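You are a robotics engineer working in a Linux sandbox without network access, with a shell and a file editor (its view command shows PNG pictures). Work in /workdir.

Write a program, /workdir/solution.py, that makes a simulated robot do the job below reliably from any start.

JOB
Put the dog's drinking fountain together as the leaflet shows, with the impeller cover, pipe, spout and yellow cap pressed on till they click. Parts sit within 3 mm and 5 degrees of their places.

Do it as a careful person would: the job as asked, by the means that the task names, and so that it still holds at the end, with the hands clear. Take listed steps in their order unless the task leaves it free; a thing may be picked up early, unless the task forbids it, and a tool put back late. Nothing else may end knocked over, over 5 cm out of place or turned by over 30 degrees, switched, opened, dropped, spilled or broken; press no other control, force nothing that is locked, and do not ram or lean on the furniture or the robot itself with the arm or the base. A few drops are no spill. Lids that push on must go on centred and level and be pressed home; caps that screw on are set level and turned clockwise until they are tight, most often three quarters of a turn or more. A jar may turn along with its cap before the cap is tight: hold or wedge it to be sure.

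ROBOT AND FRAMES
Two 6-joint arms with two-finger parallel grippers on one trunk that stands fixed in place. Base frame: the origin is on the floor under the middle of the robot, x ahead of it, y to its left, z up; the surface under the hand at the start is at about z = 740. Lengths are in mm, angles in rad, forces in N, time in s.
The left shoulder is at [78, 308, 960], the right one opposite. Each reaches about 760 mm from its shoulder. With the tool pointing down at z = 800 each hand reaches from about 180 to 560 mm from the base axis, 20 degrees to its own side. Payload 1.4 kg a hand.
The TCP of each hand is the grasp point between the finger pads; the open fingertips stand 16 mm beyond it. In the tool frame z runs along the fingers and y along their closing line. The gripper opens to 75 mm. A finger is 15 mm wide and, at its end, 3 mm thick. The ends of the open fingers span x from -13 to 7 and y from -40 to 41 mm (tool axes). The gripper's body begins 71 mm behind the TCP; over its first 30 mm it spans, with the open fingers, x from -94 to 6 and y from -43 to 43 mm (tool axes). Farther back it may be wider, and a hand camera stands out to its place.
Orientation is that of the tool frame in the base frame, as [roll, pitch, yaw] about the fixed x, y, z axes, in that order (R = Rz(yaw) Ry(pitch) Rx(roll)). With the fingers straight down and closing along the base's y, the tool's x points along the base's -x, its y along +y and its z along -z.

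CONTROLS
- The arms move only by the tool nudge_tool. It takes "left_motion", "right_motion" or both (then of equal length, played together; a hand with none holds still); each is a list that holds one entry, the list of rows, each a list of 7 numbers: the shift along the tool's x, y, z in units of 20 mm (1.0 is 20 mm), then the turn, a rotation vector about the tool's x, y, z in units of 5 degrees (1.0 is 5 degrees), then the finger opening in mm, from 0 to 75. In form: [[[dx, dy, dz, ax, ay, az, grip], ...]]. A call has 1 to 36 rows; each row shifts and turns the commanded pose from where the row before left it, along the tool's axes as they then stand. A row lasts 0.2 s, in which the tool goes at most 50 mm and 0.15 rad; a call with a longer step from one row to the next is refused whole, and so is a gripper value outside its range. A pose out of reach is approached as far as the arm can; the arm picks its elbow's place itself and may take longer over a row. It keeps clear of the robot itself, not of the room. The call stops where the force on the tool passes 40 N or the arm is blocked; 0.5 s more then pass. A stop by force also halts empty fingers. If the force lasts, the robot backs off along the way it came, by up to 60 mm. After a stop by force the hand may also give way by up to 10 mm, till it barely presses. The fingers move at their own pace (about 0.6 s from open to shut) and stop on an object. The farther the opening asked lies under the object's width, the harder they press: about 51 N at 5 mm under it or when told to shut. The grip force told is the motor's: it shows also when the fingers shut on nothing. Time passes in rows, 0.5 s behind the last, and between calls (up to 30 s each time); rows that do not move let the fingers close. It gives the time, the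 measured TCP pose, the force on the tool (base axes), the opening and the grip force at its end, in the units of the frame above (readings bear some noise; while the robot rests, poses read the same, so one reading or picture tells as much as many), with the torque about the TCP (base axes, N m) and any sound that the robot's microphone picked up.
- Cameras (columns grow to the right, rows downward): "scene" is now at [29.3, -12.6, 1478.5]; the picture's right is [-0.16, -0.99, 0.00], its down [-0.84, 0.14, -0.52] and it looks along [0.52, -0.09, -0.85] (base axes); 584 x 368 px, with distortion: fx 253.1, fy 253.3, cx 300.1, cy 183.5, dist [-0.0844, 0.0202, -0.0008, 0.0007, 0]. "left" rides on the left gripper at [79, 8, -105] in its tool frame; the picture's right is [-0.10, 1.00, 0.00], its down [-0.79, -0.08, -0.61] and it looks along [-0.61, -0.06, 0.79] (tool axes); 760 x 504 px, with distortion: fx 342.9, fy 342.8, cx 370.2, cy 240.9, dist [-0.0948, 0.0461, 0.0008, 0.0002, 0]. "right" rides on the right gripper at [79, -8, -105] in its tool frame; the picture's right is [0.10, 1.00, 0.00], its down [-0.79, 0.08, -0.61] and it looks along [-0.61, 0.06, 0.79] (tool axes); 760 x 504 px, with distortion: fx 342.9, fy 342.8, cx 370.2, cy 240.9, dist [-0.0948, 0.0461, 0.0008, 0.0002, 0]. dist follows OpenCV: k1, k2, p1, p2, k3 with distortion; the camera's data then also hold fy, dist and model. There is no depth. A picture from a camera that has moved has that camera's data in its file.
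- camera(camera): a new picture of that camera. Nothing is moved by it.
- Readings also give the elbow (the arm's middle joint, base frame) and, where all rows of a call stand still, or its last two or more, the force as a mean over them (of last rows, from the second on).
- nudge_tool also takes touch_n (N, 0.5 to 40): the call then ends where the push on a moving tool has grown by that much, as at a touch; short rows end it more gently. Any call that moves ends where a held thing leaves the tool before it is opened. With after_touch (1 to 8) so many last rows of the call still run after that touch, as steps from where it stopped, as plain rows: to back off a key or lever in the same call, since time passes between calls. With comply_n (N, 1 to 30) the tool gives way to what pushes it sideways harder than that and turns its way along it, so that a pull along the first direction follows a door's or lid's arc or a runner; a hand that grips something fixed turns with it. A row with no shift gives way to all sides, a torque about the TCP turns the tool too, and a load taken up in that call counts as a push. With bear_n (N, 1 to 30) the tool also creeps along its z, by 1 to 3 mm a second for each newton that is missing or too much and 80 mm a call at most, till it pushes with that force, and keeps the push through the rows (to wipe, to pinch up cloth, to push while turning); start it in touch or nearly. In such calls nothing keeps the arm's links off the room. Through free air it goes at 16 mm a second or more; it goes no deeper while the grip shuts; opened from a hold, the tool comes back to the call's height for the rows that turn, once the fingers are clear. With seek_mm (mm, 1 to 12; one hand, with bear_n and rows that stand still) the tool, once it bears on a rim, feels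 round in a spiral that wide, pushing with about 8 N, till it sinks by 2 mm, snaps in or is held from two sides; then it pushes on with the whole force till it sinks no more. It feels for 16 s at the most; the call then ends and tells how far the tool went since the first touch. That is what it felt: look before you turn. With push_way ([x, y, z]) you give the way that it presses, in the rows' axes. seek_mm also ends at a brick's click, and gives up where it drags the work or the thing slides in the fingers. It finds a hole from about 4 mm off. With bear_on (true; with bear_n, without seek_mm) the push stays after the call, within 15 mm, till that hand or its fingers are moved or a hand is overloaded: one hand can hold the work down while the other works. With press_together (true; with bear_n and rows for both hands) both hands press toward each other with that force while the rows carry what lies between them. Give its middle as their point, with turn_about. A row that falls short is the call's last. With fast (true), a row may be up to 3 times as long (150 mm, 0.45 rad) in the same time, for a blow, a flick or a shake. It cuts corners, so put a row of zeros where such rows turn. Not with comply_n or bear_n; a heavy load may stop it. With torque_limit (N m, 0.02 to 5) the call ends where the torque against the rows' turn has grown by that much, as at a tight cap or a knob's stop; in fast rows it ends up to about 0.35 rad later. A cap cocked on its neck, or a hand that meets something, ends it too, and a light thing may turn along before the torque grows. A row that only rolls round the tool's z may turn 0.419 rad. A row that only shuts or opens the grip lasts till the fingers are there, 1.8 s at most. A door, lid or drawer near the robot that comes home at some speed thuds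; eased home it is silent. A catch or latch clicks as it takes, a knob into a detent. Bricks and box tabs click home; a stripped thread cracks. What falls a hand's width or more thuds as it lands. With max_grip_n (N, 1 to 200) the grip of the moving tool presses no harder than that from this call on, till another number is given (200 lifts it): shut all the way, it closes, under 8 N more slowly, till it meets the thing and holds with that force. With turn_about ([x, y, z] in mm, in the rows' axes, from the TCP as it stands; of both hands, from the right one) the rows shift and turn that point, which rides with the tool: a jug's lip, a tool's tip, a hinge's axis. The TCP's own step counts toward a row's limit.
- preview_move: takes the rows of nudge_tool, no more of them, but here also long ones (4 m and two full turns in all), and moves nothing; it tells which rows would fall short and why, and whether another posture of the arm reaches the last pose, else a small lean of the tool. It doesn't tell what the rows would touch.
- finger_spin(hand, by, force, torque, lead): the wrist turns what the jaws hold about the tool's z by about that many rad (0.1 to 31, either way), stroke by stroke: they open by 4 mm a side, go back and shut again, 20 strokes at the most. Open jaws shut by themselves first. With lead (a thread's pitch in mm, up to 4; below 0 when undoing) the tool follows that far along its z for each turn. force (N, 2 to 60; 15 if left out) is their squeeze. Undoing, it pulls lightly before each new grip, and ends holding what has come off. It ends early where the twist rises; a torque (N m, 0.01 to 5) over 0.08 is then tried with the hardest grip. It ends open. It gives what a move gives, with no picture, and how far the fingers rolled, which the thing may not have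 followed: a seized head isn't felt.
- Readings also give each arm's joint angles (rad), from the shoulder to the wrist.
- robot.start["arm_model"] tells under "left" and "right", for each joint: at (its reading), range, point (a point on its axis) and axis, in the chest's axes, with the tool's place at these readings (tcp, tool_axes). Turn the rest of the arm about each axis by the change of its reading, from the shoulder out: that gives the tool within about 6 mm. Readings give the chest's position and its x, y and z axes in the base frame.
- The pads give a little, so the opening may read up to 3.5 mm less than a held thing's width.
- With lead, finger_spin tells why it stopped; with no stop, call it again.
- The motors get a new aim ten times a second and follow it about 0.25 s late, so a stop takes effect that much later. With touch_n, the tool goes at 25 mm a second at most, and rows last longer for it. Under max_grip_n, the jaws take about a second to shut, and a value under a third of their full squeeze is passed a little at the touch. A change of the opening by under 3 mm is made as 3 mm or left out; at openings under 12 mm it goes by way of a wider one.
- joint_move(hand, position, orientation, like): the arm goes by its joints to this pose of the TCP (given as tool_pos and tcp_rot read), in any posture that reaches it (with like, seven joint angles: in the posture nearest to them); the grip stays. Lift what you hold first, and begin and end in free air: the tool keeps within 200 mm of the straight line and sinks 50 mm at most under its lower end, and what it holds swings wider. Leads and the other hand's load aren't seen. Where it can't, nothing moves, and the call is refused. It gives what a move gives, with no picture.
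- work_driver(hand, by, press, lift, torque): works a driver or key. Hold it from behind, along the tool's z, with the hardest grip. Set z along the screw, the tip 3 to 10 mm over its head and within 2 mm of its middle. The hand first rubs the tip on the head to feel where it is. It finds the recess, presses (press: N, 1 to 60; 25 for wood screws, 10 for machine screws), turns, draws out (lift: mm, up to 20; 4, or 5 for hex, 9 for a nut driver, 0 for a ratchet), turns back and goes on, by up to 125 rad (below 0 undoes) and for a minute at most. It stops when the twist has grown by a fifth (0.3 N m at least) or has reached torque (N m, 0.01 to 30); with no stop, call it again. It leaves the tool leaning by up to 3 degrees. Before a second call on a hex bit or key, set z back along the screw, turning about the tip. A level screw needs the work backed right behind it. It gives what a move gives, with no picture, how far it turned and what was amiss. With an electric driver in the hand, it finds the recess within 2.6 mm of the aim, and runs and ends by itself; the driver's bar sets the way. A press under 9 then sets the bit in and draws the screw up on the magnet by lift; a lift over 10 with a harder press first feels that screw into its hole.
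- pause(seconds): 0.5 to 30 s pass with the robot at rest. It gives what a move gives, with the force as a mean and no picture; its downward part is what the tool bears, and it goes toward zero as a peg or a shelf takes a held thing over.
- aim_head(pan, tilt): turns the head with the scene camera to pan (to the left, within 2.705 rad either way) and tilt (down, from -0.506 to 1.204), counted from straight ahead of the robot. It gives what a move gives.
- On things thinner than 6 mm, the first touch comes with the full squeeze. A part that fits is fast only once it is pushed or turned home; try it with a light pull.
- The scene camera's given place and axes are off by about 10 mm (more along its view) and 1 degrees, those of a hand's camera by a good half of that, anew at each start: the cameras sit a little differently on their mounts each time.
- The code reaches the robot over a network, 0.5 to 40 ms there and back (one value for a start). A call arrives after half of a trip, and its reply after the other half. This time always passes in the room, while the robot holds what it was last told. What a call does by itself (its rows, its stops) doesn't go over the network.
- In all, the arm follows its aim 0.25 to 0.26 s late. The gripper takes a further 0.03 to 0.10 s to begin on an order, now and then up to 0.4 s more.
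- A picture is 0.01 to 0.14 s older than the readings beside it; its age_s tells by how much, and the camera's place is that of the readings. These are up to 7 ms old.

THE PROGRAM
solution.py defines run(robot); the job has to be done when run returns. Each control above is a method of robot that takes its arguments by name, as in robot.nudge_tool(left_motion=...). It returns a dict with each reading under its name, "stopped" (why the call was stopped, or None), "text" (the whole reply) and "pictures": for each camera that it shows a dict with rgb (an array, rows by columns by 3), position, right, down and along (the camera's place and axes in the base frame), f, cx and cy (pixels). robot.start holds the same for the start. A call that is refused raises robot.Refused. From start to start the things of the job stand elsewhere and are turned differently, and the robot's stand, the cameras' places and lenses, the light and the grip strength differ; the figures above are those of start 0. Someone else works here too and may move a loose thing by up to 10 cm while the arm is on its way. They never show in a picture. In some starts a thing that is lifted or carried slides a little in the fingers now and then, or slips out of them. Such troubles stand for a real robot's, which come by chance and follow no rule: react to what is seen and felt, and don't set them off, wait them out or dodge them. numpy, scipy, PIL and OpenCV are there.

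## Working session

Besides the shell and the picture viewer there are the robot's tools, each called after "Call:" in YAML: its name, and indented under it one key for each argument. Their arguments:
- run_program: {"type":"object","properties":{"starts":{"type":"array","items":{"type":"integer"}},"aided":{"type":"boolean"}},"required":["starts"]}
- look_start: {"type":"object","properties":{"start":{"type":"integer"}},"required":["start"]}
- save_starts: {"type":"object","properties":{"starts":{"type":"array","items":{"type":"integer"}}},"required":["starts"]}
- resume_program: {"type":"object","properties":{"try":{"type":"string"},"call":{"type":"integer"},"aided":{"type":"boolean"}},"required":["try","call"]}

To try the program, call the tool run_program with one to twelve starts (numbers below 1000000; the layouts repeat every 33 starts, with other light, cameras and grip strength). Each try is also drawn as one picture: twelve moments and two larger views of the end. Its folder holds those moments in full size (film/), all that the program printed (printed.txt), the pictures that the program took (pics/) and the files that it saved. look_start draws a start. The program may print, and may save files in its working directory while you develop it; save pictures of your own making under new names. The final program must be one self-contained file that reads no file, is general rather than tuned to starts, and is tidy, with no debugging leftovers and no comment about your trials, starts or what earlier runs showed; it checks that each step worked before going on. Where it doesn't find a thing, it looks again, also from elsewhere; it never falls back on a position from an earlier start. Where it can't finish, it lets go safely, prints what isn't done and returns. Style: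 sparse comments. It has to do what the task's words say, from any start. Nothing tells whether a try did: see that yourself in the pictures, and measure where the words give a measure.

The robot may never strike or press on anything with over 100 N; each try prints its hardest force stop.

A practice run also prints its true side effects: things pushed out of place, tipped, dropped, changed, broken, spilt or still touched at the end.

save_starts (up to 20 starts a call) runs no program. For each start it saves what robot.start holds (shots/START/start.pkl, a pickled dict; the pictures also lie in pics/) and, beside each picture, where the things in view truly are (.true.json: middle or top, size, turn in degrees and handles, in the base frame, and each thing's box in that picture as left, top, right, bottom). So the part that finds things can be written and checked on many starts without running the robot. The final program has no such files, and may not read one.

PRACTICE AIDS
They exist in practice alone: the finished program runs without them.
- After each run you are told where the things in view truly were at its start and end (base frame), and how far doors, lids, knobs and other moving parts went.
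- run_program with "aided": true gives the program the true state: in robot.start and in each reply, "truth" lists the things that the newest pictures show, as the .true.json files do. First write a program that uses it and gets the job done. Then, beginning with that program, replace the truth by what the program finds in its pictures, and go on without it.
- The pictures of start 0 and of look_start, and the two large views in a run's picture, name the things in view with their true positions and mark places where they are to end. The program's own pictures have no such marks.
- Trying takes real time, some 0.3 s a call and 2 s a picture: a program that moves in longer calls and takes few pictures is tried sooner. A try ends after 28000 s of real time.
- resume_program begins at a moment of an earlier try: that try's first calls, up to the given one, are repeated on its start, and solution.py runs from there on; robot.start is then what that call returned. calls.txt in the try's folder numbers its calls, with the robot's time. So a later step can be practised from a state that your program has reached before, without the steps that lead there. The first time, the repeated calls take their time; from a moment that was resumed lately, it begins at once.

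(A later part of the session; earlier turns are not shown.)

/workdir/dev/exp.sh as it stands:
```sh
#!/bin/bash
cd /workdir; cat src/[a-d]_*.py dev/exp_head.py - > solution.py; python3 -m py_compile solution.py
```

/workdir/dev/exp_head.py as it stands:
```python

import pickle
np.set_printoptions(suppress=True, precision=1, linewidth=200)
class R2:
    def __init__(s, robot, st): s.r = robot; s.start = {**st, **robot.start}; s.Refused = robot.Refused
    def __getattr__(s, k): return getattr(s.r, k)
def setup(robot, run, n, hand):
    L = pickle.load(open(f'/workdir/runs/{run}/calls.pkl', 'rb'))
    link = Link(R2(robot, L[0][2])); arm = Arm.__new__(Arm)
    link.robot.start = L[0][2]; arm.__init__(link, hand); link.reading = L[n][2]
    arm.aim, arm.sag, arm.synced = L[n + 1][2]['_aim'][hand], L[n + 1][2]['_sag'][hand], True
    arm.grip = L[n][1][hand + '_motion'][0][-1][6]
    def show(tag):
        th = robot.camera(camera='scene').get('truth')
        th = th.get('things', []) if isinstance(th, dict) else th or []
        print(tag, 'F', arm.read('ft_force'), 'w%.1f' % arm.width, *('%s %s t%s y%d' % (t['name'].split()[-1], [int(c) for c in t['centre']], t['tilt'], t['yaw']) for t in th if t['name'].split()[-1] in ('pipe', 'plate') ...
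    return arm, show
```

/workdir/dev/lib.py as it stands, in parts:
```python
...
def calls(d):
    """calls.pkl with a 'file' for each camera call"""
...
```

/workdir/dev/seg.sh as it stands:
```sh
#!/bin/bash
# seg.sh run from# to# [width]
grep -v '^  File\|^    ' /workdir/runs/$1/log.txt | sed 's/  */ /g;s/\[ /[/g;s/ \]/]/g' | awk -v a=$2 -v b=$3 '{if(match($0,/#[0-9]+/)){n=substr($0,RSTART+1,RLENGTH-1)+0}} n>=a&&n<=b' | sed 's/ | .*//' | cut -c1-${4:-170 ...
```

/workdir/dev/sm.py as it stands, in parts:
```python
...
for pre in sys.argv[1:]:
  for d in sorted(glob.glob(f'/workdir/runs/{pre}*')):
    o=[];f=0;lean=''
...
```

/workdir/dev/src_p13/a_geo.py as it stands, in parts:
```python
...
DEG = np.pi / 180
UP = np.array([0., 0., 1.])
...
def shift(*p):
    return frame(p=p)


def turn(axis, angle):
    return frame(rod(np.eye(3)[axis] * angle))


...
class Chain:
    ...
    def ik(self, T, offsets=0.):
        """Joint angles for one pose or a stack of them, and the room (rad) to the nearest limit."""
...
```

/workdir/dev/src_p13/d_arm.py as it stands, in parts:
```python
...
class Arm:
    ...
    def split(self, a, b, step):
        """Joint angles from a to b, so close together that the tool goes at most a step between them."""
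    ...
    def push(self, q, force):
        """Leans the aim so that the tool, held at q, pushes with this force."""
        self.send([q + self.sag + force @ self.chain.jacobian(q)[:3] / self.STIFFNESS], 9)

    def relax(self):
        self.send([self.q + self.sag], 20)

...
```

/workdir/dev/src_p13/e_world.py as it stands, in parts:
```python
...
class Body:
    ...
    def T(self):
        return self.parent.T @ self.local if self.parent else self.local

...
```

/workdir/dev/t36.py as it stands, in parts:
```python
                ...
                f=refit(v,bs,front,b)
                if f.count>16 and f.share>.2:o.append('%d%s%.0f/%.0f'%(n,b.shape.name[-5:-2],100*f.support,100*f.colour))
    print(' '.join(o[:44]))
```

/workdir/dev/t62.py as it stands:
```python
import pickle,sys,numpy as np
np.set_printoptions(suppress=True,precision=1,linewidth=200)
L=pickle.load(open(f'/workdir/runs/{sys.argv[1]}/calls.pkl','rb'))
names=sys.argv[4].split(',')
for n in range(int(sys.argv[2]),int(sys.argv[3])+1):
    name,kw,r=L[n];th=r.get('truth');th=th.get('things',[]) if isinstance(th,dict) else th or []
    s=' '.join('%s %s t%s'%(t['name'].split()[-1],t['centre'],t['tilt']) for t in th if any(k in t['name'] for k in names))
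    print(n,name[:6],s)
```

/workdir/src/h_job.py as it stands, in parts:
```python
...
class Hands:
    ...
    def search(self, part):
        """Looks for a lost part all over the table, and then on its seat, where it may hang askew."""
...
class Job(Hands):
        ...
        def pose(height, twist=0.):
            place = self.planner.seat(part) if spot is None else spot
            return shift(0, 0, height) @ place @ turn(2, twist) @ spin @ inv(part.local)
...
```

```bash
cd /workdir && bash dev/seg.sh 045_start314 33 100 150; python3 dev/t62.py 045_start314 52 80 basin,motor | awk 'NR%2==0' | cut -c1-110
```

```text
 look #33 t64 w41.0 motor [268.1 138.8 779.8] t1.8 s0.53 true[0.9 -0.8 -1.8] t1
 look #35 t66 w41.0 motor [384.8 -43.3 873.8] t0.3 s0.47 true[-0.8 0.3 -0.8] t1 seat[1.8 -2. 111.8] relerr[-0.7 -0.1 -0.8]
 look #37 t68 w41.0 motor [383.2 -39.3 784.8] t0.3 s0.35 true[-0.2 0.3 0.2] t1 seat[0.1 2.1 22.8] relerr[-0.1 -0. 0.2]
 look #39 t69 w41.0 motor [384. -41.4 780.] t0.2 s0.34 true[0. 0.4 -0.] t1 seat[1. 0. 18.] relerr[0.1 0. -0.]
 look #41 t70 w41.0 motor [381.9 -41.5 774.3] t0.1 s0.38 true[0.1 -0.5 -0.3] t1 seat[-0.2 -1.2 12.3] relerr[-0.7 0.2 -0.3]
 look #43 t71 w41.0 motor [381. -42.4 772.6] t0.5 s0.35 true[1. -0.6 -0.6] t1 seat[-1.3 -2.2 10.6] relerr[0.3 0.1 -0.6]
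 look #45 t72 w41.0 motor [382.4 -40.9 773.5] t0.2 s0.37 true[0.6 -0.1 -0.5] t1 seat[-0. -0.6 11.5] relerr[-0. 0.6 -0.5]
 slid #46 t73 F[0.2 -0.1 5.4] w41.0 off[3.4 2.1 7.8] tilt0.8 miss [3.1 1.8 9.3]
 push [-0. -0. -7.] #47 t74 F[0. 0.3 9.3] w41.0 off[2.3 2.1 7.1] tilt0.8
 push [-0. -0. -12.] #48 t75 F[-0.7 -1.6 13.] w41.0 off[-1.7 -0.8 1.9] tilt0.3
 push [-0. -0. -17.] #49 t76 F[-2.2 -2. 17.2] w41.0 off[-2. -1.4 1.2] tilt0.8
 relax #50 t77 F[3.3 1.2 -1.6] w41.0 off[-1.5 -0.1 3.6] tilt0.7
 look #51 t77 w41.0 motor [382.1 -39.5 765.6] t11.6 s0.35 true[-0.1 -0.5 0.4] t13 seat[2.2 1.8 3.8] relerr[-0.7 0.6 0.5]
 release #51 t77
 look #54 t80 w49.9 motor [382.5 -40.3 764.8] t9.9 s0.39 true[-0.5 -0.7 0.2] t10 seat[2. 1.1 2.9] relerr[-1. 0.2 0.3]
 TAMP #54 t80
 look #57 t83 w30.8 motor [382.1 -40.6 764.8] t9.8 s0.58 true[-0.1 -0.4 0.2] t10 seat[1.9 1. 3.] relerr[-0.8 0.3 0.2]
 look #59 t84 w30.8 motor [382.1 -40.6 764.9] t9.6 s0.53 true[-0.1 -0.4 0.1] t10 seat[1.7 1. 3.1] relerr[-0.7 0.3 0.1]
 look #61 t84 w30.8 motor [382. -40.5 765.] t9.5 s0.53 true[-0. -0.5 0.] t10 seat[1.6 1.1 3.1] relerr[-0.6 0.2 0.1]
 slid #62 t86 F[-0.3 0.3 3.4] miss [1.4 1.2 5.2]
 push [-0. -0. -7.] #63 t86 F[-1.1 -2.2 6.6]
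 push [-0. -0. -12.] #64 t87 F[1. 0.7 12.2]
 push [-0. -0. -17.] #65 t88 F[1.6 1.9 16.9]
 relax #66 t90 F[1.8 2.1 1.]
 look #68 t91 w30.8 motor [382.4 -40.5 765.1] t9.4 s0.57 true[-0.4 -0.5 -0.1] t9 seat[0.4 1.6 3.2] relerr[0.7 -0.5 -0.]
 plan right cost 1.1 lean 7 seat
 look #70 t93 w53.8 motor [382.6 -41. 764.8] t8.8 s0.49 true[-0.6 -0. 0.2] t9
 settle motor [382.6 -41. 764.8] t8.8 s0.49 true[-0.6 -0. 0.2] t9
 plan right cost 1.0 lean 7 seat
 look #72 t95 w53.8 motor [382.6 -40.9 765.] t8.5 s0.31 true[-0.6 -0.1 0.] t9
 look #74 t96 w53.8 motor [382.6 -41. 765.] t8.5 s0.31 MISS1 true[-0.6 -0. -0.] t9
 took #75 t97 w41.0
 BASIN basin [383. -40.7 786.] t0.1 s0.45 MISS1 true[-8. -6.3 -0.] t0
 look #77 t98 w41.0 motor [375.8 -46.4 766.6] t8.8 s0.38 true[-0.8 -0.6 -1.6] t9 seat[-5.4 -4.5 4.8] relerr[7.2 5.7 -1.6]
 BASIN basin [358.5 -52.8 786.1] t0.1 s0.69 true[-0.5 -0.2 -0.1] t0
 look #79 t102 w41.0 motor [381.1 -38.5 887.2] t0.7 s0.43 true[-0.1 0.5 -0.2] t1 seat[22.6 14.4 125.1] relerr[0.4 0.8 -0.]
 look #81 t104 w41.0 motor [361.4 -51.6 790.3] t0.4 s0.35 true[-0.4 0.6 0.7] t1 seat[3.1 1.3 28.2] relerr[-0. 0.8 0.8]
 look #83 t105 w41.0 motor [359.3 -52.3 781.6] t0.5 s0.41 true[-0.3 0.3 0.4] t1 seat[1.1 0.6 19.4] relerr[0.1 0.5 0.6]
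 look #85 t106 w41.0 motor [359.1 -52.3 773.8] t0.2 s0.41 true[-0.1 0.3 0.2] t1 seat[0.8 0.5 11.7] relerr[0.3 0.5 0.3]
 look #87 t107 w41.0 motor [356.8 -53.6 773.] t0.2 s0.42 true[-0.8 0.6 -0.] t1 seat[-1.6 -0.8 10.9] relerr[-0.4 0.8 0.1]
 look #89 t108 w41.0 motor [357.3 -53.8 773.6] t0.1 s0.42 true[-0.3 0.8 0.4] t1 seat[-1.2 -0.9 11.5] relerr[0.2 0.9 0.5]
 slid #90 t109 F[-2.2 -0.6 3.2] w41.0 off[-0.5 -0.5 4.7] tilt0.3 miss [-0.4 -0.4 6.2]
 push [-0. -0. -7.] #91 t110 F[0. -0.3 7.1] w41.0 off[-0.9 -0.7 4.2] tilt0.5
 push [-0. -0. -12.] #92 t111 F[-2.7 -2. 11.1] w41.0 off[-0.9 -1.6 0.] tilt0.5
 push [-0. -0. -17.] #93 t112 F[-0.1 0.1 15.1] w41.0 off[-1. -1.6 -1.2] tilt0.8
 relax #94 t113 F[-1. 0. -0.9] w41.0 off[-0. -0.6 0.5] tilt0.6
 look #95 t113 w41.0 motor [358.6 -53. 762.1] t0.4 s0.41 true[-0.6 -0. 0.9] t1 seat[0.5 -0.3 0.] relerr[-0.4 0.3 1.]
 release #95 t113
 look #98 t115 w49.9 motor [358.5 -53. 762.1] t0.1 s0.39 true[-0.5 -0. 0.9] t1 seat[0.3 -0.3 0.] relerr[-0.2 0.3 1.]
 OK #98 t115 motor [358.5 -53. 762.1] t0.1 s0.39 true[-0.5 -0. 0.9] t1 [0.3 -0.3 0.] 43/67 TRUE r0 z1 t1
== impeller #98 t115
 plan left cost 0.2 lean 7 seat
53 nudge_ basin [383.0, -41.0, 786.0] t0 motor [382.0, -41.0, 765.0] t10
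55 nudge_ basin [383.0, -41.0, 786.0] t0 motor [382.0, -41.0, 765.0] t10
57 camera basin [383.0, -41.0, 786.0] t0 motor [382.0, -41.0, 765.0] t10
59 camera basin [383.0, -41.0, 786.0] t0 motor [382.0, -41.0, 765.0] t10
61 camera basin [383.0, -41.0, 786.0] t0 motor [382.0, -41.0, 765.0] t10
63 nudge_ basin [383.0, -41.0, 786.0] t0 motor [382.0, -41.0, 765.0] t10
65 nudge_ basin [383.0, -41.0, 786.0] t0 motor [382.0, -41.0, 765.0] t9
67 nudge_ basin [383.0, -41.0, 786.0] t0 motor [382.0, -41.0, 765.0] t9
69 nudge_ basin [383.0, -41.0, 786.0] t0 motor [382.0, -41.0, 765.0] t9
71 nudge_ basin [383.0, -41.0, 786.0] t0 motor [382.0, -41.0, 765.0] t9
73 nudge_ basin [383.0, -41.0, 786.0] t0 motor [382.0, -41.0, 765.0] t9
75 nudge_ basin [383.0, -41.0, 786.0] t0 motor [382.0, -41.0, 765.0] t10
77 camera basin [375.0, -47.0, 786.0] t0 motor [375.0, -47.0, 765.0] t9
79 camera basin [358.0, -53.0, 786.0] t0 motor [381.0, -38.0, 887.0] t1
```

```bash
cd /workdir && cat > dev/t83.py <<'E'
import sys,glob,re
# t83.py part runs..: aside/gap at each slide and push, then tilt at the next look
for pre in sys.argv[2:]:
  for d in sorted(glob.glob(f'/workdir/runs/{pre}*')):
    o=[];on=False;slid=False
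    try:lines=open(d+'/log.txt').readlines()
    except OSError:continue
    for l in lines:
        w=l.split()
        if not w:continue
        if l.startswith('=='):on=l[3:].split(' #')[0]==sys.argv[1]
        elif on:
            if w[0] in('slid','push') and 'off[' in l:
                x,y,z=map(float,l.split('off[')[1].split(']')[0].split());o.append('%s%.0f/%.0f'%('|'*(w[0]=='slid'),(x*x+y*y)**.5,z));slid=True
            elif w[0]=='look' and slid:o.append('t%.0f'%float(re.search(r'\] t([\d.]+)',l).group(1)));slid=False
            elif w[0] in('TAMP','TROUBLE'):o.append(w[0][:3])
    print(d[-12:].replace('start',''),' '.join(o)[:120])
E
python3 dev/t83.py motor 030 031 033 034 045 | awk '/\/[6-9] [0-9]\/[4-9]|TAM|\|.*\|/'; python3 dev/t83.py motor 030 031 033 034 045 | wc -l; bash dev/seg.sh 045_start304 66 106 140 | grep -v '^ push'; python3 - <<'E'
import pickle
L=pickle.load(open('/workdir/runs/045_start314/calls.pkl','rb'));print(L[75][2]['right_ft_force'],L[76][2]['right_ft_force'])
E
```

```text
030_163 |0/4 0/2 2/-2 2/-4 t0 |1/6 0/3 1/-0 1/-1 t0
030_175 |1/6 0/5 2/0 2/0 t0
030_225 |4/7 3/7 2/-0 2/-1 t4 TAM
033_239 |1/4 1/1 1/-1 1/-2 t0 TRO TRO TRO TRO TRO |1/5 1/-0 2/-2 3/-3 t1
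034_301 |3/8 3/7 3/6 2/4 t3 |1/5 1/-0 2/-2 2/-3 t0
034_302 |1/6 0/4 2/0 2/-3 t1
045_314 |4/8 3/7 2/2 2/1 t12 TAM |1/5 1/4 2/0 2/-1 t0
60
 look #66 t95 w20.9 impeller [440. -66.2 805.9] t0.1 s0.44 true[-0. 0.2 0.1] t1 seat[1. 0.3 33.8] relerr[0. -0.3 -0.3]
 look #68 t96 w20.9 impeller [438.4 -67. 799.2] t0.1 s0.56 true[0.6 1. -0.2] t1 seat[-0.7 -0.5 27.] relerr[0.7 0.5 -0.5]
 look #70 t97 w20.9 impeller [439.6 -66.8 793.6] t0.1 s0.53 true[0.4 0.8 -0.6] t1 seat[0.4 -0.4 21.5] relerr[0.6 0.4 -1.]
 slid #71 t99 F[-2.7 -0.6 2.9] w20.9 off[-0.6 0. 4.3] tilt0.1 miss [-0.5 0. 5.8]
 relax #74 t102 F[-0.5 -0.7 1.8] w20.9 off[-1.3 1.5 5.1] tilt0.2
 look #75 t102 w20.9 impeller [438.4 -64.9 776.9] t0.1 s0.53 true[0.6 -1.1 0.1] t1 seat[-0.7 -0.4 4.9] relerr[0.7 0.5 -0.4]
 release #75 t102
 look #78 t105 w29.6 impeller [438.1 -67.2 776.1] t0.1 s0.57 true[0.9 1.2 -3.1] t0 seat[-1.6 -1.2 4.1] relerr[1.6 1.3 -3.6]
 TAMP #78 t105
 look #81 t107 w6.1 impeller [437.7 -67.1 775.9] t0.8 s0.71 true[1.3 1.1 -2.9] t0 seat[-1.7 -1. 3.9] relerr[1.5 1. -3.3]
 look #83 t108 w6.1 impeller [437.6 -67.2 776.1] t0.7 s0.75 true[1.4 1.2 -3.1] t0 seat[-1.7 -1. 4.1] relerr[1.6 1. -3.6]
 look #85 t109 w6.1 impeller [437.6 -67.2 776.3] t0.8 s0.71 true[1.4 1.2 -3.3] t0 seat[-1.8 -1.1 4.3] relerr[1.6 1. -3.8]
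 slid #86 t110 F[1.8 1.4 2.4] miss [0.3 0.1 2.8]
 relax #89 t113 F[-1.7 -1.5 -0.4]
 look #91 t114 w6.1 impeller [437.5 -67.1 775.8] t1.5 s0.75 true[1.5 1.1 -3.8] t0 seat[-1.8 -0.9 3.8] relerr[1.6 0.7 -4.3]
 TAMP #91 t114
 look #94 t117 w6.1 impeller [437.5 -67.2 775.9] t1.8 s0.75 true[1.5 1.2 -3.9] t0 seat[-1.8 -1.1 3.9] relerr[1.6 0.8 -4.4]
 look #96 t118 w6.1 impeller [437.5 -67.2 775.7] t1.8 s0.74 true[1.5 1.2 -3.7] t0 seat[-1.8 -1.1 3.8] relerr[1.5 0.8 -4.3]
 look #98 t119 w6.1 impeller [437.5 -67.3 775.9] t1.7 s0.72 true[1.5 1.3 -3.9] t0 seat[-1.7 -1.2 4.] relerr[1.5 0.9 -4.5]
 slid #99 t120 F[-2.7 -2.7 1.4] miss [-0.2 -0.8 2.2]
 relax #102 t123 F[4.2 3. 1.6]
 look #104 t124 w6.1 impeller [437.3 -67.4 775.7] t1.6 s0.73 true[1.7 1.4 -3.7] t0 seat[-1.9 -1.3 3.8] relerr[1.8 0.9 -4.3]
 OK #104 t124 impeller [437.3 -67.4 775.7] t1.6 s0.73 true[1.7 1.4 -3.7] t0 [-1.9 -1.3 3.8] 80/68 TRUE r1 z-0 t0
== impeller cover #104 t124
 plan right cost 0.8 lean 7 seat
 look #106 t129 w46.4 cover [410. 75.3 763.9] t0.7 s0.40 true[0. 0.7 0.1] t0
 find cover [410. 75.3 763.9] t0.7 s0.40 true[0. 0.7 0.1] t0
 settle cover [410. 75.3 763.9] t0.7 s0.40 true[0. 0.7 0.1] t0
 plan right cost 0.9 lean 14 seat
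[0.2, -0.1, 0.9] [0.9, 0.0, -9.9]
```

```bash
cd /workdir && cat > dev/t84.py <<'E'
import sys,glob,re
S={'motor':9,'impeller':18,'impeller cover':7,'pipe':12,'carbon filter':6,'spout':12,'yellow cap':8}
tot={}
for pre in sys.argv[1:]:
  for d in sorted(glob.glob(f'/workdir/runs/{pre}*')):
    seq=None;cur=None
    try:lines=open(d+'/log.txt').readlines()
    except OSError:continue
    for l in lines:
        w=l.split()
        if not w:continue
        if l.startswith('=='):cur=l[3:].split(' #')[0]
        elif cur in S:
            if w[0] in('slid','push') and 'off[' in l:
                x,y,z=map(float,l.split('off[')[1].split(']')[0].split())
                if w[0]=='slid' or seq is None:seq=[]
                seq.append(((x*x+y*y)**.5,z))
            elif w[0]=='look' and seq and 'seat[' in l:
                tot[cur]=tot.get(cur,0)+1
                if len(seq)>1 and seq[1][0]>2.5 and seq[1][1]>.65*S[cur]:
                    print(d[-12:].replace('start',''),cur,' '.join('%.1f/%.1f'%s for s in seq),'-> t%s z%s'%(re.search(r'\] t([\d.]+)',l).group(1),l.split('seat[')[1].split(']')[0].split()[2]))
                seq=None
print(tot)
E
python3 dev/t84.py 030 031 033 034 045 | sort -k2,3
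```

```text
{'motor': 64, 'impeller': 61, 'impeller cover': 62, 'pipe': 116, 'carbon filter': 118, 'spout': 84, 'yellow cap': 56}
034_306 impeller 4.5/16.3 3.8/15.3 3.4/14.2 -> t1.8 z18.3
034_301 motor 3.4/7.8 3.2/6.8 2.7/5.6 1.7/4.0 -> t2.7 z8.3
030_225 motor 3.6/7.4 3.0/6.7 1.9/-0.0 2.3/-0.6 -> t4.3 z0.9
045_314 motor 4.0/7.8 3.1/7.1 1.9/1.9 2.4/1.2 -> t11.6 z3.8
034_300 pipe 4.0/12.6 3.0/10.5 2.3/9.4 2.3/8.0 -> t0.8 z14.
030_175 pipe 6.0/12.8 4.7/10.9 4.0/8.9 3.7/7.0 -> t1.9 z13.2
```

```bash
cd /workdir && sed -i "s/in ('pipe', 'plate')))/in WHAT))/; s/^import pickle/import pickle\nWHAT = ('pipe', 'plate')/" dev/exp_head.py && bash dev/exp.sh <<'E'
WHAT = ('basin', 'motor')
def run(robot):
    arm, show = setup(robot, '045_start314', 75, 'right'); T = arm.pose; show('0')
    c = T[:3, 3]; z = c[2]
    for a in (12, -12, 12, -12, 0):
        q, room = arm.chain.ik(shift(*c) @ shift(0, 0, 3) @ turn(2, a * DEG) @ shift(*-c) @ T)
        with suppress(Trouble): arm.push(q, 6 * UP)
        show('%d room%.2f dz%.1f' % (a, room, arm.pose[2, 3] - z))
        if arm.pose[2, 3] > z + 8: break
    arm.relax(); show('relax')
E
```

```text
(no output)
```

Call:
resume_program:
  try: "045_start314"
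  call: 75
  aided: true

```text
start 314: the program ran to its end; ended at 104 s after 7 calls; force stops 0; side effects: fountain pump is still touched; picture: runs/046_start314/film.png
truly, at the start (base frame, mm): fountain basin middle [383.0, -41.0, 786.0], turned 176.0 degrees; pump motor middle [271.0, 144.0, 763.0], turned 146.0 degrees; pump impeller middle [351.0, 246.0, 763.0], turned -65.0 degrees; foam ring middle [339.0, -207.0, 761.0], turned 153.0 degrees; filter plate middle [426.0, 382.0, 761.0], turned -81.0 degrees; carbon filter middle [273.0, 347.0, 758.0], turned 15.0 degrees; carbon filter middle [351.0, 142.0, 758.0], turned -125.0 degrees; drinking dish middle [322.0, -402.0, 762.0], turned -31.0 degrees; impeller cover middle [434.0, 237.0, 764.0], turned 44.0 degrees; riser pipe middle [495.0, 146.0, 788.0], turned -81.0 degrees; dome spout middle [481.0, -205.0, 763.0], turned -165.0 degrees; spout cap middle [491.0, -280.0, 757.0], turned -124.0 degrees; drying board middle [380.0, 240.0, 744.0], turned -81.0 degrees; drying board middle [376.0, -321.0, 744.0], turned -87.0 degrees; leaflet middle [671.0, 24.0, 873.0], turned -90.0 degrees
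truly, at the end (base frame, mm): fountain basin middle [379.0, -40.0, 786.0], turned 171.0 degrees; pump motor middle [388.0, -34.0, 778.0], turned 112.0 degrees; pump impeller middle [351.0, 246.0, 763.0], turned -65.0 degrees; foam ring middle [339.0, -207.0, 761.0], turned 153.0 degrees; filter plate middle [426.0, 382.0, 761.0], turned -81.0 degrees; carbon filter middle [273.0, 347.0, 758.0], turned 15.0 degrees; carbon filter middle [351.0, 142.0, 758.0], turned -125.0 degrees; drinking dish middle [322.0, -402.0, 762.0], turned -31.0 degrees; impeller cover middle [434.0, 237.0, 764.0], turned 44.0 degrees; riser pipe middle [495.0, 146.0, 788.0], turned -81.0 degrees; dome spout middle [481.0, -205.0, 763.0], turned -165.0 degrees; spout cap middle [491.0, -280.0, 757.0], turned -124.0 degrees; drying board middle [380.0, 240.0, 744.0], turned -81.0 degrees; leaflet middle [671.0, 24.0, 873.0], turned -90.0 degrees; drying board middle [376.0, -321.0, 744.0], turned -87.0 degrees
0 F [ 0.2 -0.1  0.9] w41.0 basin [383, -41, 786] t0 y176 motor [382, -41, 765] t10 y124
12 room0.60 dz1.5 F [ 0.1 -0.2 -9.3] w41.0 basin [383, -41, 786] t0 y178 motor [382, -41, 765] t10 y135
-12 room0.47 dz13.1 F [-2.1 -1.4 -1.1] w41.0 basin [379, -40, 786] t0 y171 motor [389, -34, 778] t12 y112
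relax F [-2.8 -2.9 -0.7] w41.0 basin [379, -40, 786] t0 y171 motor [388, -34, 778] t12 y112
```

```bash
cd /workdir && ls && wc -l src/* && cat dev/build.sh && cat dev/sub.py && ls runs | tail -30
```

```text
__pycache__
dev
out
pics
runs
shots
solution.py
src
start0
  154 src/a_geo.py
  276 src/b_shapes.py
  181 src/c_vision.py
  135 src/d_arm.py
  167 src/e_world.py
  341 src/f_scene.py
  248 src/g_plan.py
  496 src/h_job.py
 1998 total
#!/bin/bash
# build.sh [final]
cd /workdir; cat src/[a-z]_*.py > solution.py; [ "$1" = final ] || cat dev/z_debug.py $EXTRA >> solution.py; python3 -m py_compile solution.py && wc -l solution.py
def sub(p,*pairs):
    p='/workdir/'+p;s=open(p).read()
    for a,b in pairs:
        assert s.count(a)==1,(p,a,s.count(a))
        s=s.replace(a,b)
    open(p,'w').write(s)
def cut(p,a,b,new):
    """replaces from a up to (not including) b"""
    p='/workdir/'+p;s=open(p).read();assert s.count(a)==1,(a,s.count(a));i=s.index(a);j=s.index(b,i+1) if b else len(s)
    open(p,'w').write(s[:i]+new+s[j:])

def rep(f,a,b): sub('src/'+f+'.py',(a,b))
034_start304
034_start305
034_start306
034_start307
034_start308
034_start309
034_start310
035_start304
036_start304
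037_start304
038_start304
039_start304
040_start304
041_start304
042_start229
043_start304
044_start304
045_start212
045_start229
045_start304
045_start311
045_start312
045_start313
045_start314
045_start315
045_start316
045_start317
045_start318
045_start319
046_start314
```

```bash
cd /workdir && cat src/h_job.py
```

```text
# ---------------------------------------------------------------- the job

class Hands:
    """Moving and looking with one hand at a time."""
    VIEWPOINTS = {'right': [(260, -160, 5), (400, -110, 5), (460, -400, 5), (270, -430, 5)],
                  'left': [(270, 130, 5), (400, 50, 12), (460, 230, 5), (270, 330, 5)]}
    TOURS = [(0, 0, 0, 0), (45, -45, -20, 0), (-20, 55, 0, .35), (60, 30, -10, -.35)]

    def __init__(self, robot):
        self.link = Link(robot)
        self.arms = {hand: Arm(self.link, hand) for hand in HANDS}
        self.scene = Scene(self.arms, robot.start['pictures'])
        self.planner = Planner(self.scene)
        self.hand, self.load, self.tours = None, None, 0

    @property
    def arm(self):
        return self.arms[self.hand]

    @property
    def tool(self):
        return self.scene.tools[self.hand]

    def follow(self, path, step=40., free=True):
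        try:
            self.arm.move(path, step, free)
        finally:
            self.tool.moved(self.arm.q)

    def slide(self, T, step=20., free=True):
        """Takes the hand straight to T."""
        d = between(self.tool.T, T)
        n = int(norm(d[:3]) / 20) + 1
        q, room = self.tool.joints(np.array([nudged(self.tool.T, d * (i + 1) / n) for i in range(n)]))
        if room[-1] < -.04:
            raise Trouble('it is out of reach')
        self.follow(list(q[room >= -.04]), step, free)

    def rise(self, by, step=14.):
        self.follow([self.planner.raised(self.hand, self.tool.T, self.tool.T[2, 3] + by * f) for f in (.5, 1)], step)

    def travel(self, T):
        """Takes the hand over everything to above T."""
        path = self.planner.route(self.hand, T, self.load)
        if not self.arm.synced:
            self.follow(path[:1])
            self.arm.sync()
        self.follow(path)

    def visit(self, X):
        self.travel(self.planner.vantage(self.hand, X))

    def withdraw(self):
        self.travel(self.planner.viewpoint(self.hand, np.array([250, np.sign(self.arm.chain.base[1]) * 420]), 245, 5))

    def use(self, hand):
        if self.hand not in (None, hand):
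            self.withdraw()
        self.hand = hand

    def shoot(self):
        return Shot(self.hand, self.link.picture(self.hand), self.arm.q, self.arm.width)

    def look(self):
        view = self.scene.view(self.shoot())
        self.scene.observe(view)
        if self.scene.basin.missed:
            self.scene.follow_basin(view)
        return view

    def tour(self):
        """Pictures of the whole table, from other places each time."""
        shots, (dx, dy, dlean, heading) = [], self.TOURS[self.tours % len(self.TOURS)]
        self.tours += 1
        for hand, points in self.VIEWPOINTS.items():
            self.use(hand)
            self.arm.grip = 0.
            for x, y, lean in points:
                self.travel(self.planner.viewpoint(hand, np.array([x + dx, y + dy]), 245, lean + dlean, heading))
                shots.append(self.shoot())
        return shots

    def catch_up(self):
        for hand, arm in self.arms.items():
            self.scene.tools[hand].moved(arm.q)

    def survey(self):
        scene, pictures = self.scene, self.link.robot.start['pictures']
        shots = [Shot(hand, pictures[hand], arm.q, arm.width) for hand, arm in self.arms.items()]
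        for _ in self.TOURS:
            shots += self.tour()
            scene.balance(shots)
            if scene.find_basin(shots):
                break
        else:
            raise Trouble('the basin is not to be seen')
        scene.find_boards(shots)
        scene.find_leaflet(shots)
        doubtful = scene.survey(shots, scene.parts, 130)
        self.catch_up()
        if doubtful:
            scene.survey(shots + self.tour(), doubtful, 130)
            self.catch_up()

    def search(self, part):
        """Looks for a lost part all over the table, and then on its seat, where it may hang askew."""
        self.scene.survey(self.tour(), [part], 400)
        self.catch_up()
        if part.local is None and part.carried:
            T = self.planner.seat(part)
            self.use(HANDS[self.tours % 2])
            self.visit(T[:3, 3])
            view = self.look()
            part.put(T, doubt(T, 2, 4, .04), self.planner.host(part))
            part.missed = 1
            self.scene.recapture(part, view, 18)
            if part.missed:
                part.parent = part.local = None
        if part.local is None:
            raise Trouble('it is not to be seen')


class Job(Hands):
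    """Picks the parts up and puts them on, checking each."""

    def inspect(self, part):
        """Looks at a loose part from near by, and makes sure how it and its neighbours rest."""
        view = self.look()
        if not self.scene.settle(part, view):
            part.local = None
            raise Trouble('it is not where it was')
        for other in self.scene.parts:
            if other.missed and other.local is not None and not other.parent and norm(other.centre - part.centre) < 200:
                self.scene.settle(other, view, other.shape.sure + .05)

    def approach(self, part):
        """Brings an open hand over a loose part; returns the move once a near look has borne it out."""
        move = self.planner.plan(part)
        for _ in range(5):
            before = part.T
            self.use(move.hand or self.planner.nearest(part))
            self.arm.grip = self.planner.opening(part.shape, 6)
            known = move.hand and not part.missed and tilt(part.T) < 40 * DEG
            above = part.T @ move.grasp if known else self.planner.vantage(self.hand, part.centre)
            self.travel(above)
            self.inspect(part)
            move = self.planner.plan(part)
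            if norm(between(before, part.T)[:3]) < 12 and move.hand in (self.hand, None):
                break
        if move.hand != self.hand:
            raise Trouble('there is no way to take it')
        if norm(between(above, part.T @ move.grasp)[3:]) > .3 or tilt(part.T) > 40 * DEG:
            self.travel(part.T @ move.grasp)
        return move

    def pick(self, part):
        """Takes a loose part up; returns the spot that it is to go to, or None for its seat."""
        move = self.approach(part)
        way = part.T[:3, 2] if tilt(part.T) < 40 * DEG else UP
        height = min(part.shape.height - part.shape.grip[1] + 8, 35) if way is not UP else part.shape.radius + 12
        above = shift(*way * height) @ part.T @ move.grasp
        part.tried[move.hand, round(move.grasp[2, 2], 2)] += 1
        self.slide(self.tool.truly(self.planner.raised(self.hand, above, above[2, 3])), 30)
        for _ in range(3):
            self.look()
            if part.missed and not self.scene.in_basin(part):  # in there, the hand's own shadow can hide it
                raise Trouble('it has moved')
            if norm(between(self.tool.T, part.T @ move.grasp)[:3]) < 1.5:
                break
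            self.slide(part.T @ move.grasp, 12)
        if norm(between(self.tool.T, part.T @ move.grasp)[:3]) > 6:
            raise Trouble('the hand does not get to it')
        pinches_host = part.shape.soft and self.scene.in_basin(part)
        self.grip(part, pinches_host)
        if not .55 < self.arm.width / (2 * part.shape.grip[0]) < 1.25:
            self.arm.fingers(self.planner.opening(part.shape, 6))
            raise Trouble('the fingers missed it')
        self.take(part)
        self.rise(22, 12)
        if pinches_host:
            self.grip(part)
        self.check_load()
        return move.spot

    def grip(self, part, lightly=False):
        """Shuts the fingers on a part; lightly, they leave a soft one round."""
        self.arm.fingers(self.planner.opening(part.shape, -2) * lightly, STEPS[part.shape].force)
        self.tool.moved(self.arm.q)

    def take(self, part):
        """Notes the part as held: the pads have centred it and set its axis square to the closing line."""
        shape, T = part.shape, inv(self.tool.T) @ part.T
        band = UP * np.mean(shape.grip[1:])
        at = app(T, band)
        at[1] = 0
        T = aligned(T, unit(T[:3, 2] * [1, 0, 1]))
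        T = self.tool.T @ shift(*at - app(T, band)) @ T
        A = lever(T[:3, 3] - app(T, band)) @ block_diag(*[self.tool.T[:3, :3]] * 2)
        prior = A @ np.diag([1, .5, 2, .02, .04, .01] if shape.soft else [.8, .3, .8, .01, .025, .01]) ** 2 @ A.T
        part.put(T, prior + doubt(T, 0, 0, 0, .04 * (shape is PLATE)), self.tool)
        self.load, part.carried = part, True

    def holds(self):
        return self.arm.width > self.load.shape.grip[0] * .5

    def check_load(self):
        """Makes sure that the load is still held, and how."""
        part = self.load
        if not self.holds():
            raise Trouble('it slipped from the fingers')
        view = self.look()
        if part.missed:
            part.loosen(4 * self.scene.looseness(part))
            self.scene.observe(view, [part])
        if part.missed:
            self.scene.recapture(part, view)
        if part.missed and part.shape.soft:
            raise Trouble('it is not seen in the fingers')

    def release(self, parent):
        part, self.load = self.load, None
        part.put(part.T, doubt(part.T, 1.2, 1.5, .02, .02 * (part.shape is PLATE) + .001), parent)
        self.arm.fingers(self.planner.opening(part.shape, 4))
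        self.tool.moved(self.arm.q)
        self.rise(part.shape.height - part.shape.grip[1] + 6)

    def goal(self, spot):
        """The hand's pose, by height and twist, that brings the load over a spot or over its seat."""
        part = self.load
        grasp = self.planner.setting(self.hand, part, spot, inv(part.local))[1]
        if grasp is None:
            return None
        spin = grasp @ part.local

        def pose(height, twist=0.):
            place = self.planner.seat(part) if spot is None else spot
            return shift(0, 0, height) @ place @ turn(2, twist) @ spin @ inv(part.local)
        return pose

    def park(self, spot=None):
        """Sets the load down on the table: on this spot if it can, else on another."""
        part = self.load
        goal = spot is not None and self.goal(spot) or self.goal(self.planner.refuge(self.hand, part))
        if not goal:
            raise Trouble('there is no way to set it down')
        self.travel(goal(25))
        self.slide(goal(14), 25)
        self.check_load()
        self.slide(goal(-2), 6, False)
        self.arm.relax()
        self.release(None)
        self.rise(50, 30)
        self.inspect(part)

    def offset(self, part):
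        """How far a part is to the side of its seat, and above it."""
        d = between(self.planner.seat(part), part.T)
        return norm(d[:2]), d[2]

    def engaged(self, part):
        (side, gap), step = self.offset(part), STEPS[part.shape]
        return side < 4.2 and -5 < gap < max(step.stroke - 2, step.short + 5) and tilt(part.T) < 15 * DEG

    def looks_home(self, part, tamps):
        side, gap = self.offset(part)
        highest = 2.5 + 1.2 * min(tamps, 2) - .7 * tilt(part.T) * part.shape.radius
        return not part.missed and side < 4 and -4.5 < gap < highest and tilt(part.T) < 4.5 * DEG

    def clicked(self, part):
        return STEPS[part.shape].clicks and self.link.snaps > 0

    def press(self, part, T, depth, most):
        """Lowers the hand to T and pushes harder and harder, till a click or this depth; stops early on a rim.

        Tells whether the part bore the whole force."""
        step, target, force, borne = STEPS[part.shape], T, 0, False
        with suppress(Trouble):
            self.slide(shift(0, 0, -1.5) @ T, 6, False)
            while True:
                *aside, left = self.tool.T[:3, 3] - T[:3, 3]
                on_rim = left > step.stroke - 2 and force > 7 or left > .6 * step.stroke and norm(aside) > 4.5
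                if force >= most or self.clicked(part) or left < -depth or on_rim:
                    break
                if not self.load:
                    target = shift(*-.5 * np.array(aside), 0) @ target
                force = max(force + 5, 7)
                self.arm.push(self.tool.joints(target)[0], -force * UP)
                self.tool.moved(self.arm.q)
            borne = force >= most and left >= -depth
            self.arm.relax()
        self.tool.moved(self.arm.q)
        host = self.planner.host(part)
        host.loosen(.1 * self.scene.looseness(host))
        return borne

    def hover(self, goal, height, extras, along):
        """Comes to this height over the seat, and so far along the line of sight, looking and correcting on the way."""
        aside = along * unit((self.load.T - self.scene.cameras[self.hand].T)[:2, 3])
        for k, extra in enumerate((*extras, 0, 0, 0)):
            self.slide(shift(*aside, 0) @ goal(height + extra), 10 if k else 25)
            self.check_load()
            if not extra and norm(between(self.planner.seat(self.load), self.load.T)[:2] - aside) < .9:
                break

    def wiggle(self, goal, gap):
        """Twists a part that binds on the pipe to and fro under a light push, till it gives."""
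        height = self.tool.T[2, 3]
        with suppress(Trouble):
            for twist in (12, -12, 12, -12, 0):
                q, room = self.tool.joints(goal(gap - 3, twist * DEG))
                if room > 0 and self.tool.T[2, 3] > height - 8:
                    self.arm.push(q, -6 * UP)
                    self.tool.moved(self.arm.q)
            self.arm.relax()
        self.tool.moved(self.arm.q)

    def thread(self, part, goal):
        """Lowers a part down the pipe in stages, till it is home or binds; tells if it is on the pipe."""
        top, holdups, stuck = STEPS[part.shape].stroke - 4, 0, False
        while holdups < 2 and self.offset(part)[1] > 4:
            gap = self.offset(part)[1]
            if gap < top:
                self.arm.fingers(0, 5)  # lightly held, it can swing in line with the pipe
            if stuck and gap >= top:
                self.wiggle(goal, gap)
            else:
                self.press(part, goal(max(gap - 14, 0)), -5, STEPS[part.shape].push)
            part.loosen(.2 * self.scene.looseness(part))
            self.check_load()
            stuck = self.offset(part)[1] > gap - 5
            if stuck:
                holdups += 1
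                with suppress(Trouble):
                    self.slide(goal(self.offset(part)[1]), 6, False)
        return self.offset(part)[1] < top

    def push_on(self, part, goal):
        """Presses a part into or onto its seat; tells if it is on."""
        step = STEPS[part.shape]
        if part.shape.soft:
            self.grip(part, lightly=True)
        self.press(part, goal(step.short), 2.5 if step.tight else -3.5, step.push)
        if step.short:
            return True
        part.loosen(.2 * self.scene.looseness(part))
        self.check_load()
        return self.engaged(part) or self.clicked(part)

    def install(self):
        """Brings the load onto its seat and lets go of it there."""
        part, step = self.load, STEPS[self.load.shape]
        goal = self.goal(None)
        if not goal:
            return self.park()
        self.travel(goal(step.stroke + 14))
        self.check_load()
        # One camera is least sure of distance, so further tries feel for the seat nearer and farther.
        for attempt, along in enumerate((0, -1.8, 1.8, 0, -3.3, 3.3)):
            goal = self.goal(None)
            if not goal or part.missed:
                break
            # Drawn far back up, a part that has caught on the pipe would lift the pump out of its seat.
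            self.hover(goal, step.stroke + 3, () if attempt and step.threads else (11, 5), along)
            if self.thread(part, goal) if step.threads else self.push_on(part, goal):
                self.release(self.planner.host(part))
                return self.check_seat(part)
        self.park()

    def check_seat(self, part):
        """Sees how a part sits that was let go or pressed; one that was let go short should have dropped home."""
        short = STEPS[part.shape].short
        if short:
            T = shift(0, 0, short / 4) @ self.planner.seat(part)
            part.put(T, doubt(T, 1.5, short / 4, .03), part.parent)
        for from_above in (False, True):
            if from_above:
                self.visit(part.centre)
            view = self.look()
            if short or part.missed:
                self.scene.recapture(part, view, -self.offset(part)[1])
            if not part.missed:
                break

    def tamp(self, part):
        """Presses a part that is on its seat home with the fingertips; tells whether it bore the whole force."""
        move, step = self.planner.tamping(part), STEPS[part.shape]
        if move.grasp is None:
            raise Trouble('there is no way to press on it')
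        self.use(move.hand)
        self.arm.grip = 2. * step.top[0]
        self.travel(aligned(part.T) @ move.grasp)
        for above in (25, 12, 5):
            self.slide(shift(0, 0, above) @ aligned(part.T) @ move.grasp, 20)
            self.look()
        borne = self.press(part, shift(0, 0, -self.offset(part)[1]) @ aligned(part.T) @ move.grasp,
                           *((9, 32) if step.clicks else (3, max(step.push, 12))))
        self.rise(20)
        part.loosen(.5 * self.scene.looseness(part))
        self.check_seat(part)
        return borne

    def recover(self, part, reason):
        """Gets the hand clear after trouble, and looks for a part that has left it."""
        if self.load and (part.missed or 'left the tool' in reason):
            self.grip(part)
        self.link.call('pause', seconds=2.)
        self.tool.moved(self.arm.q)
        dropped = self.load and not self.holds()
        if dropped:
            self.load, xy = None, part.centre[:2]
            if self.offset(part)[0] < 10:
                T = frame(aligned(part.T)[:3, :3], self.planner.seat(part)[:3, 3] + 3 * UP)
                part.put(T, doubt(T, 2, 4, .04), self.planner.host(part))
            else:
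                part.put(part.shape.resting(xy, self.scene.floor(xy)), doubt(part.T, 5, 3, .05))
            part.missed = 1
        elif self.load and STEPS[part.shape].threads and self.engaged(part):
            self.release(self.planner.host(part))
        self.rise(30)
        if not self.load:
            self.arm.grip = self.planner.opening(part.shape, 6)
        if part.local is not None and not part.parent:
            self.visit(part.centre)
            self.inspect(part)
        elif part.seated:
            self.rise(10)
            self.scene.recapture(part, self.look())

    def assemble(self, part):
        """Goes on till the part is seen in its place, and has clicked if it should."""
        reason, tamps, firm = 'it does not go home', 0, 0
        for _ in range(18):
            try:
                if part.local is None:
                    self.search(part)
                if self.load or not part.seated:
                    spot, tamps, firm = None if self.load else self.pick(part), 0, 0
                    if spot is None and part.local[2, 2] < 0:
                        self.install()
                    else:
                        self.park(spot)
                elif self.engaged(part) and not part.missed and tamps < (3 if tilt(part.T) < 4.5 * DEG else 1):
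                    tamps += 1
                    firm += self.tamp(part)
                else:
                    part.put(part.T, self.scene.looseness(part))
            except (Trouble, np.linalg.LinAlgError) as trouble:
                reason = str(trouble)
                with suppress(Trouble):
                    self.recover(part, reason)
            silent = firm >= 2 or not STEPS[part.shape].clicks
            if part.seated and (self.clicked(part) or silent and self.looks_home(part, tamps)):
                return self.accept(part)
        raise Trouble(f'{part.shape.name}: {reason}')

    def accept(self, part):
        """Notes a part as home. A click that it still owes is not credited to the next part."""
        clicks = STEPS[part.shape].clicks
        if clicks and not self.clicked(part):
            print(f'The {part.shape.name} looks home and was pressed hard, but its click was not made out.')
        self.link.snaps = min(self.link.snaps - clicks, 0)
        T = aligned(frame(part.T[:3, :3], self.planner.seat(part)[:3, 3]))
        part.tie(T, doubt(T, .6, .4, .005, 1))

    def finish(self):
        """Lets go of whatever is still held and draws the hand back."""
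        if self.load:
            with suppress(Trouble):
                self.park()
        if self.load:
            drop = self.load.T[2, 3] - self.scene.floor(self.load.centre[:2])
            with suppress(Trouble):
                self.slide(shift(0, 0, -drop) @ self.tool.T, 6, False)
            self.release(None)
        self.withdraw()

    def run(self):
        left = list(self.scene.parts)
        try:
            self.survey()
            while left:
                self.assemble(left[0])
                left.pop(0)
        except (Trouble, np.linalg.LinAlgError) as trouble:
            print(f'Stopped ({trouble}). Not put on:', ', '.join(part.shape.name for part in left))
        with suppress(Trouble):
            self.finish()
        for part in self.scene.parts:
            if part.home and part.missed > 2:
                print(f'The {part.shape.name} was put on, but is no longer seen in its place.')


def run(robot):
    Job(robot).run()
```

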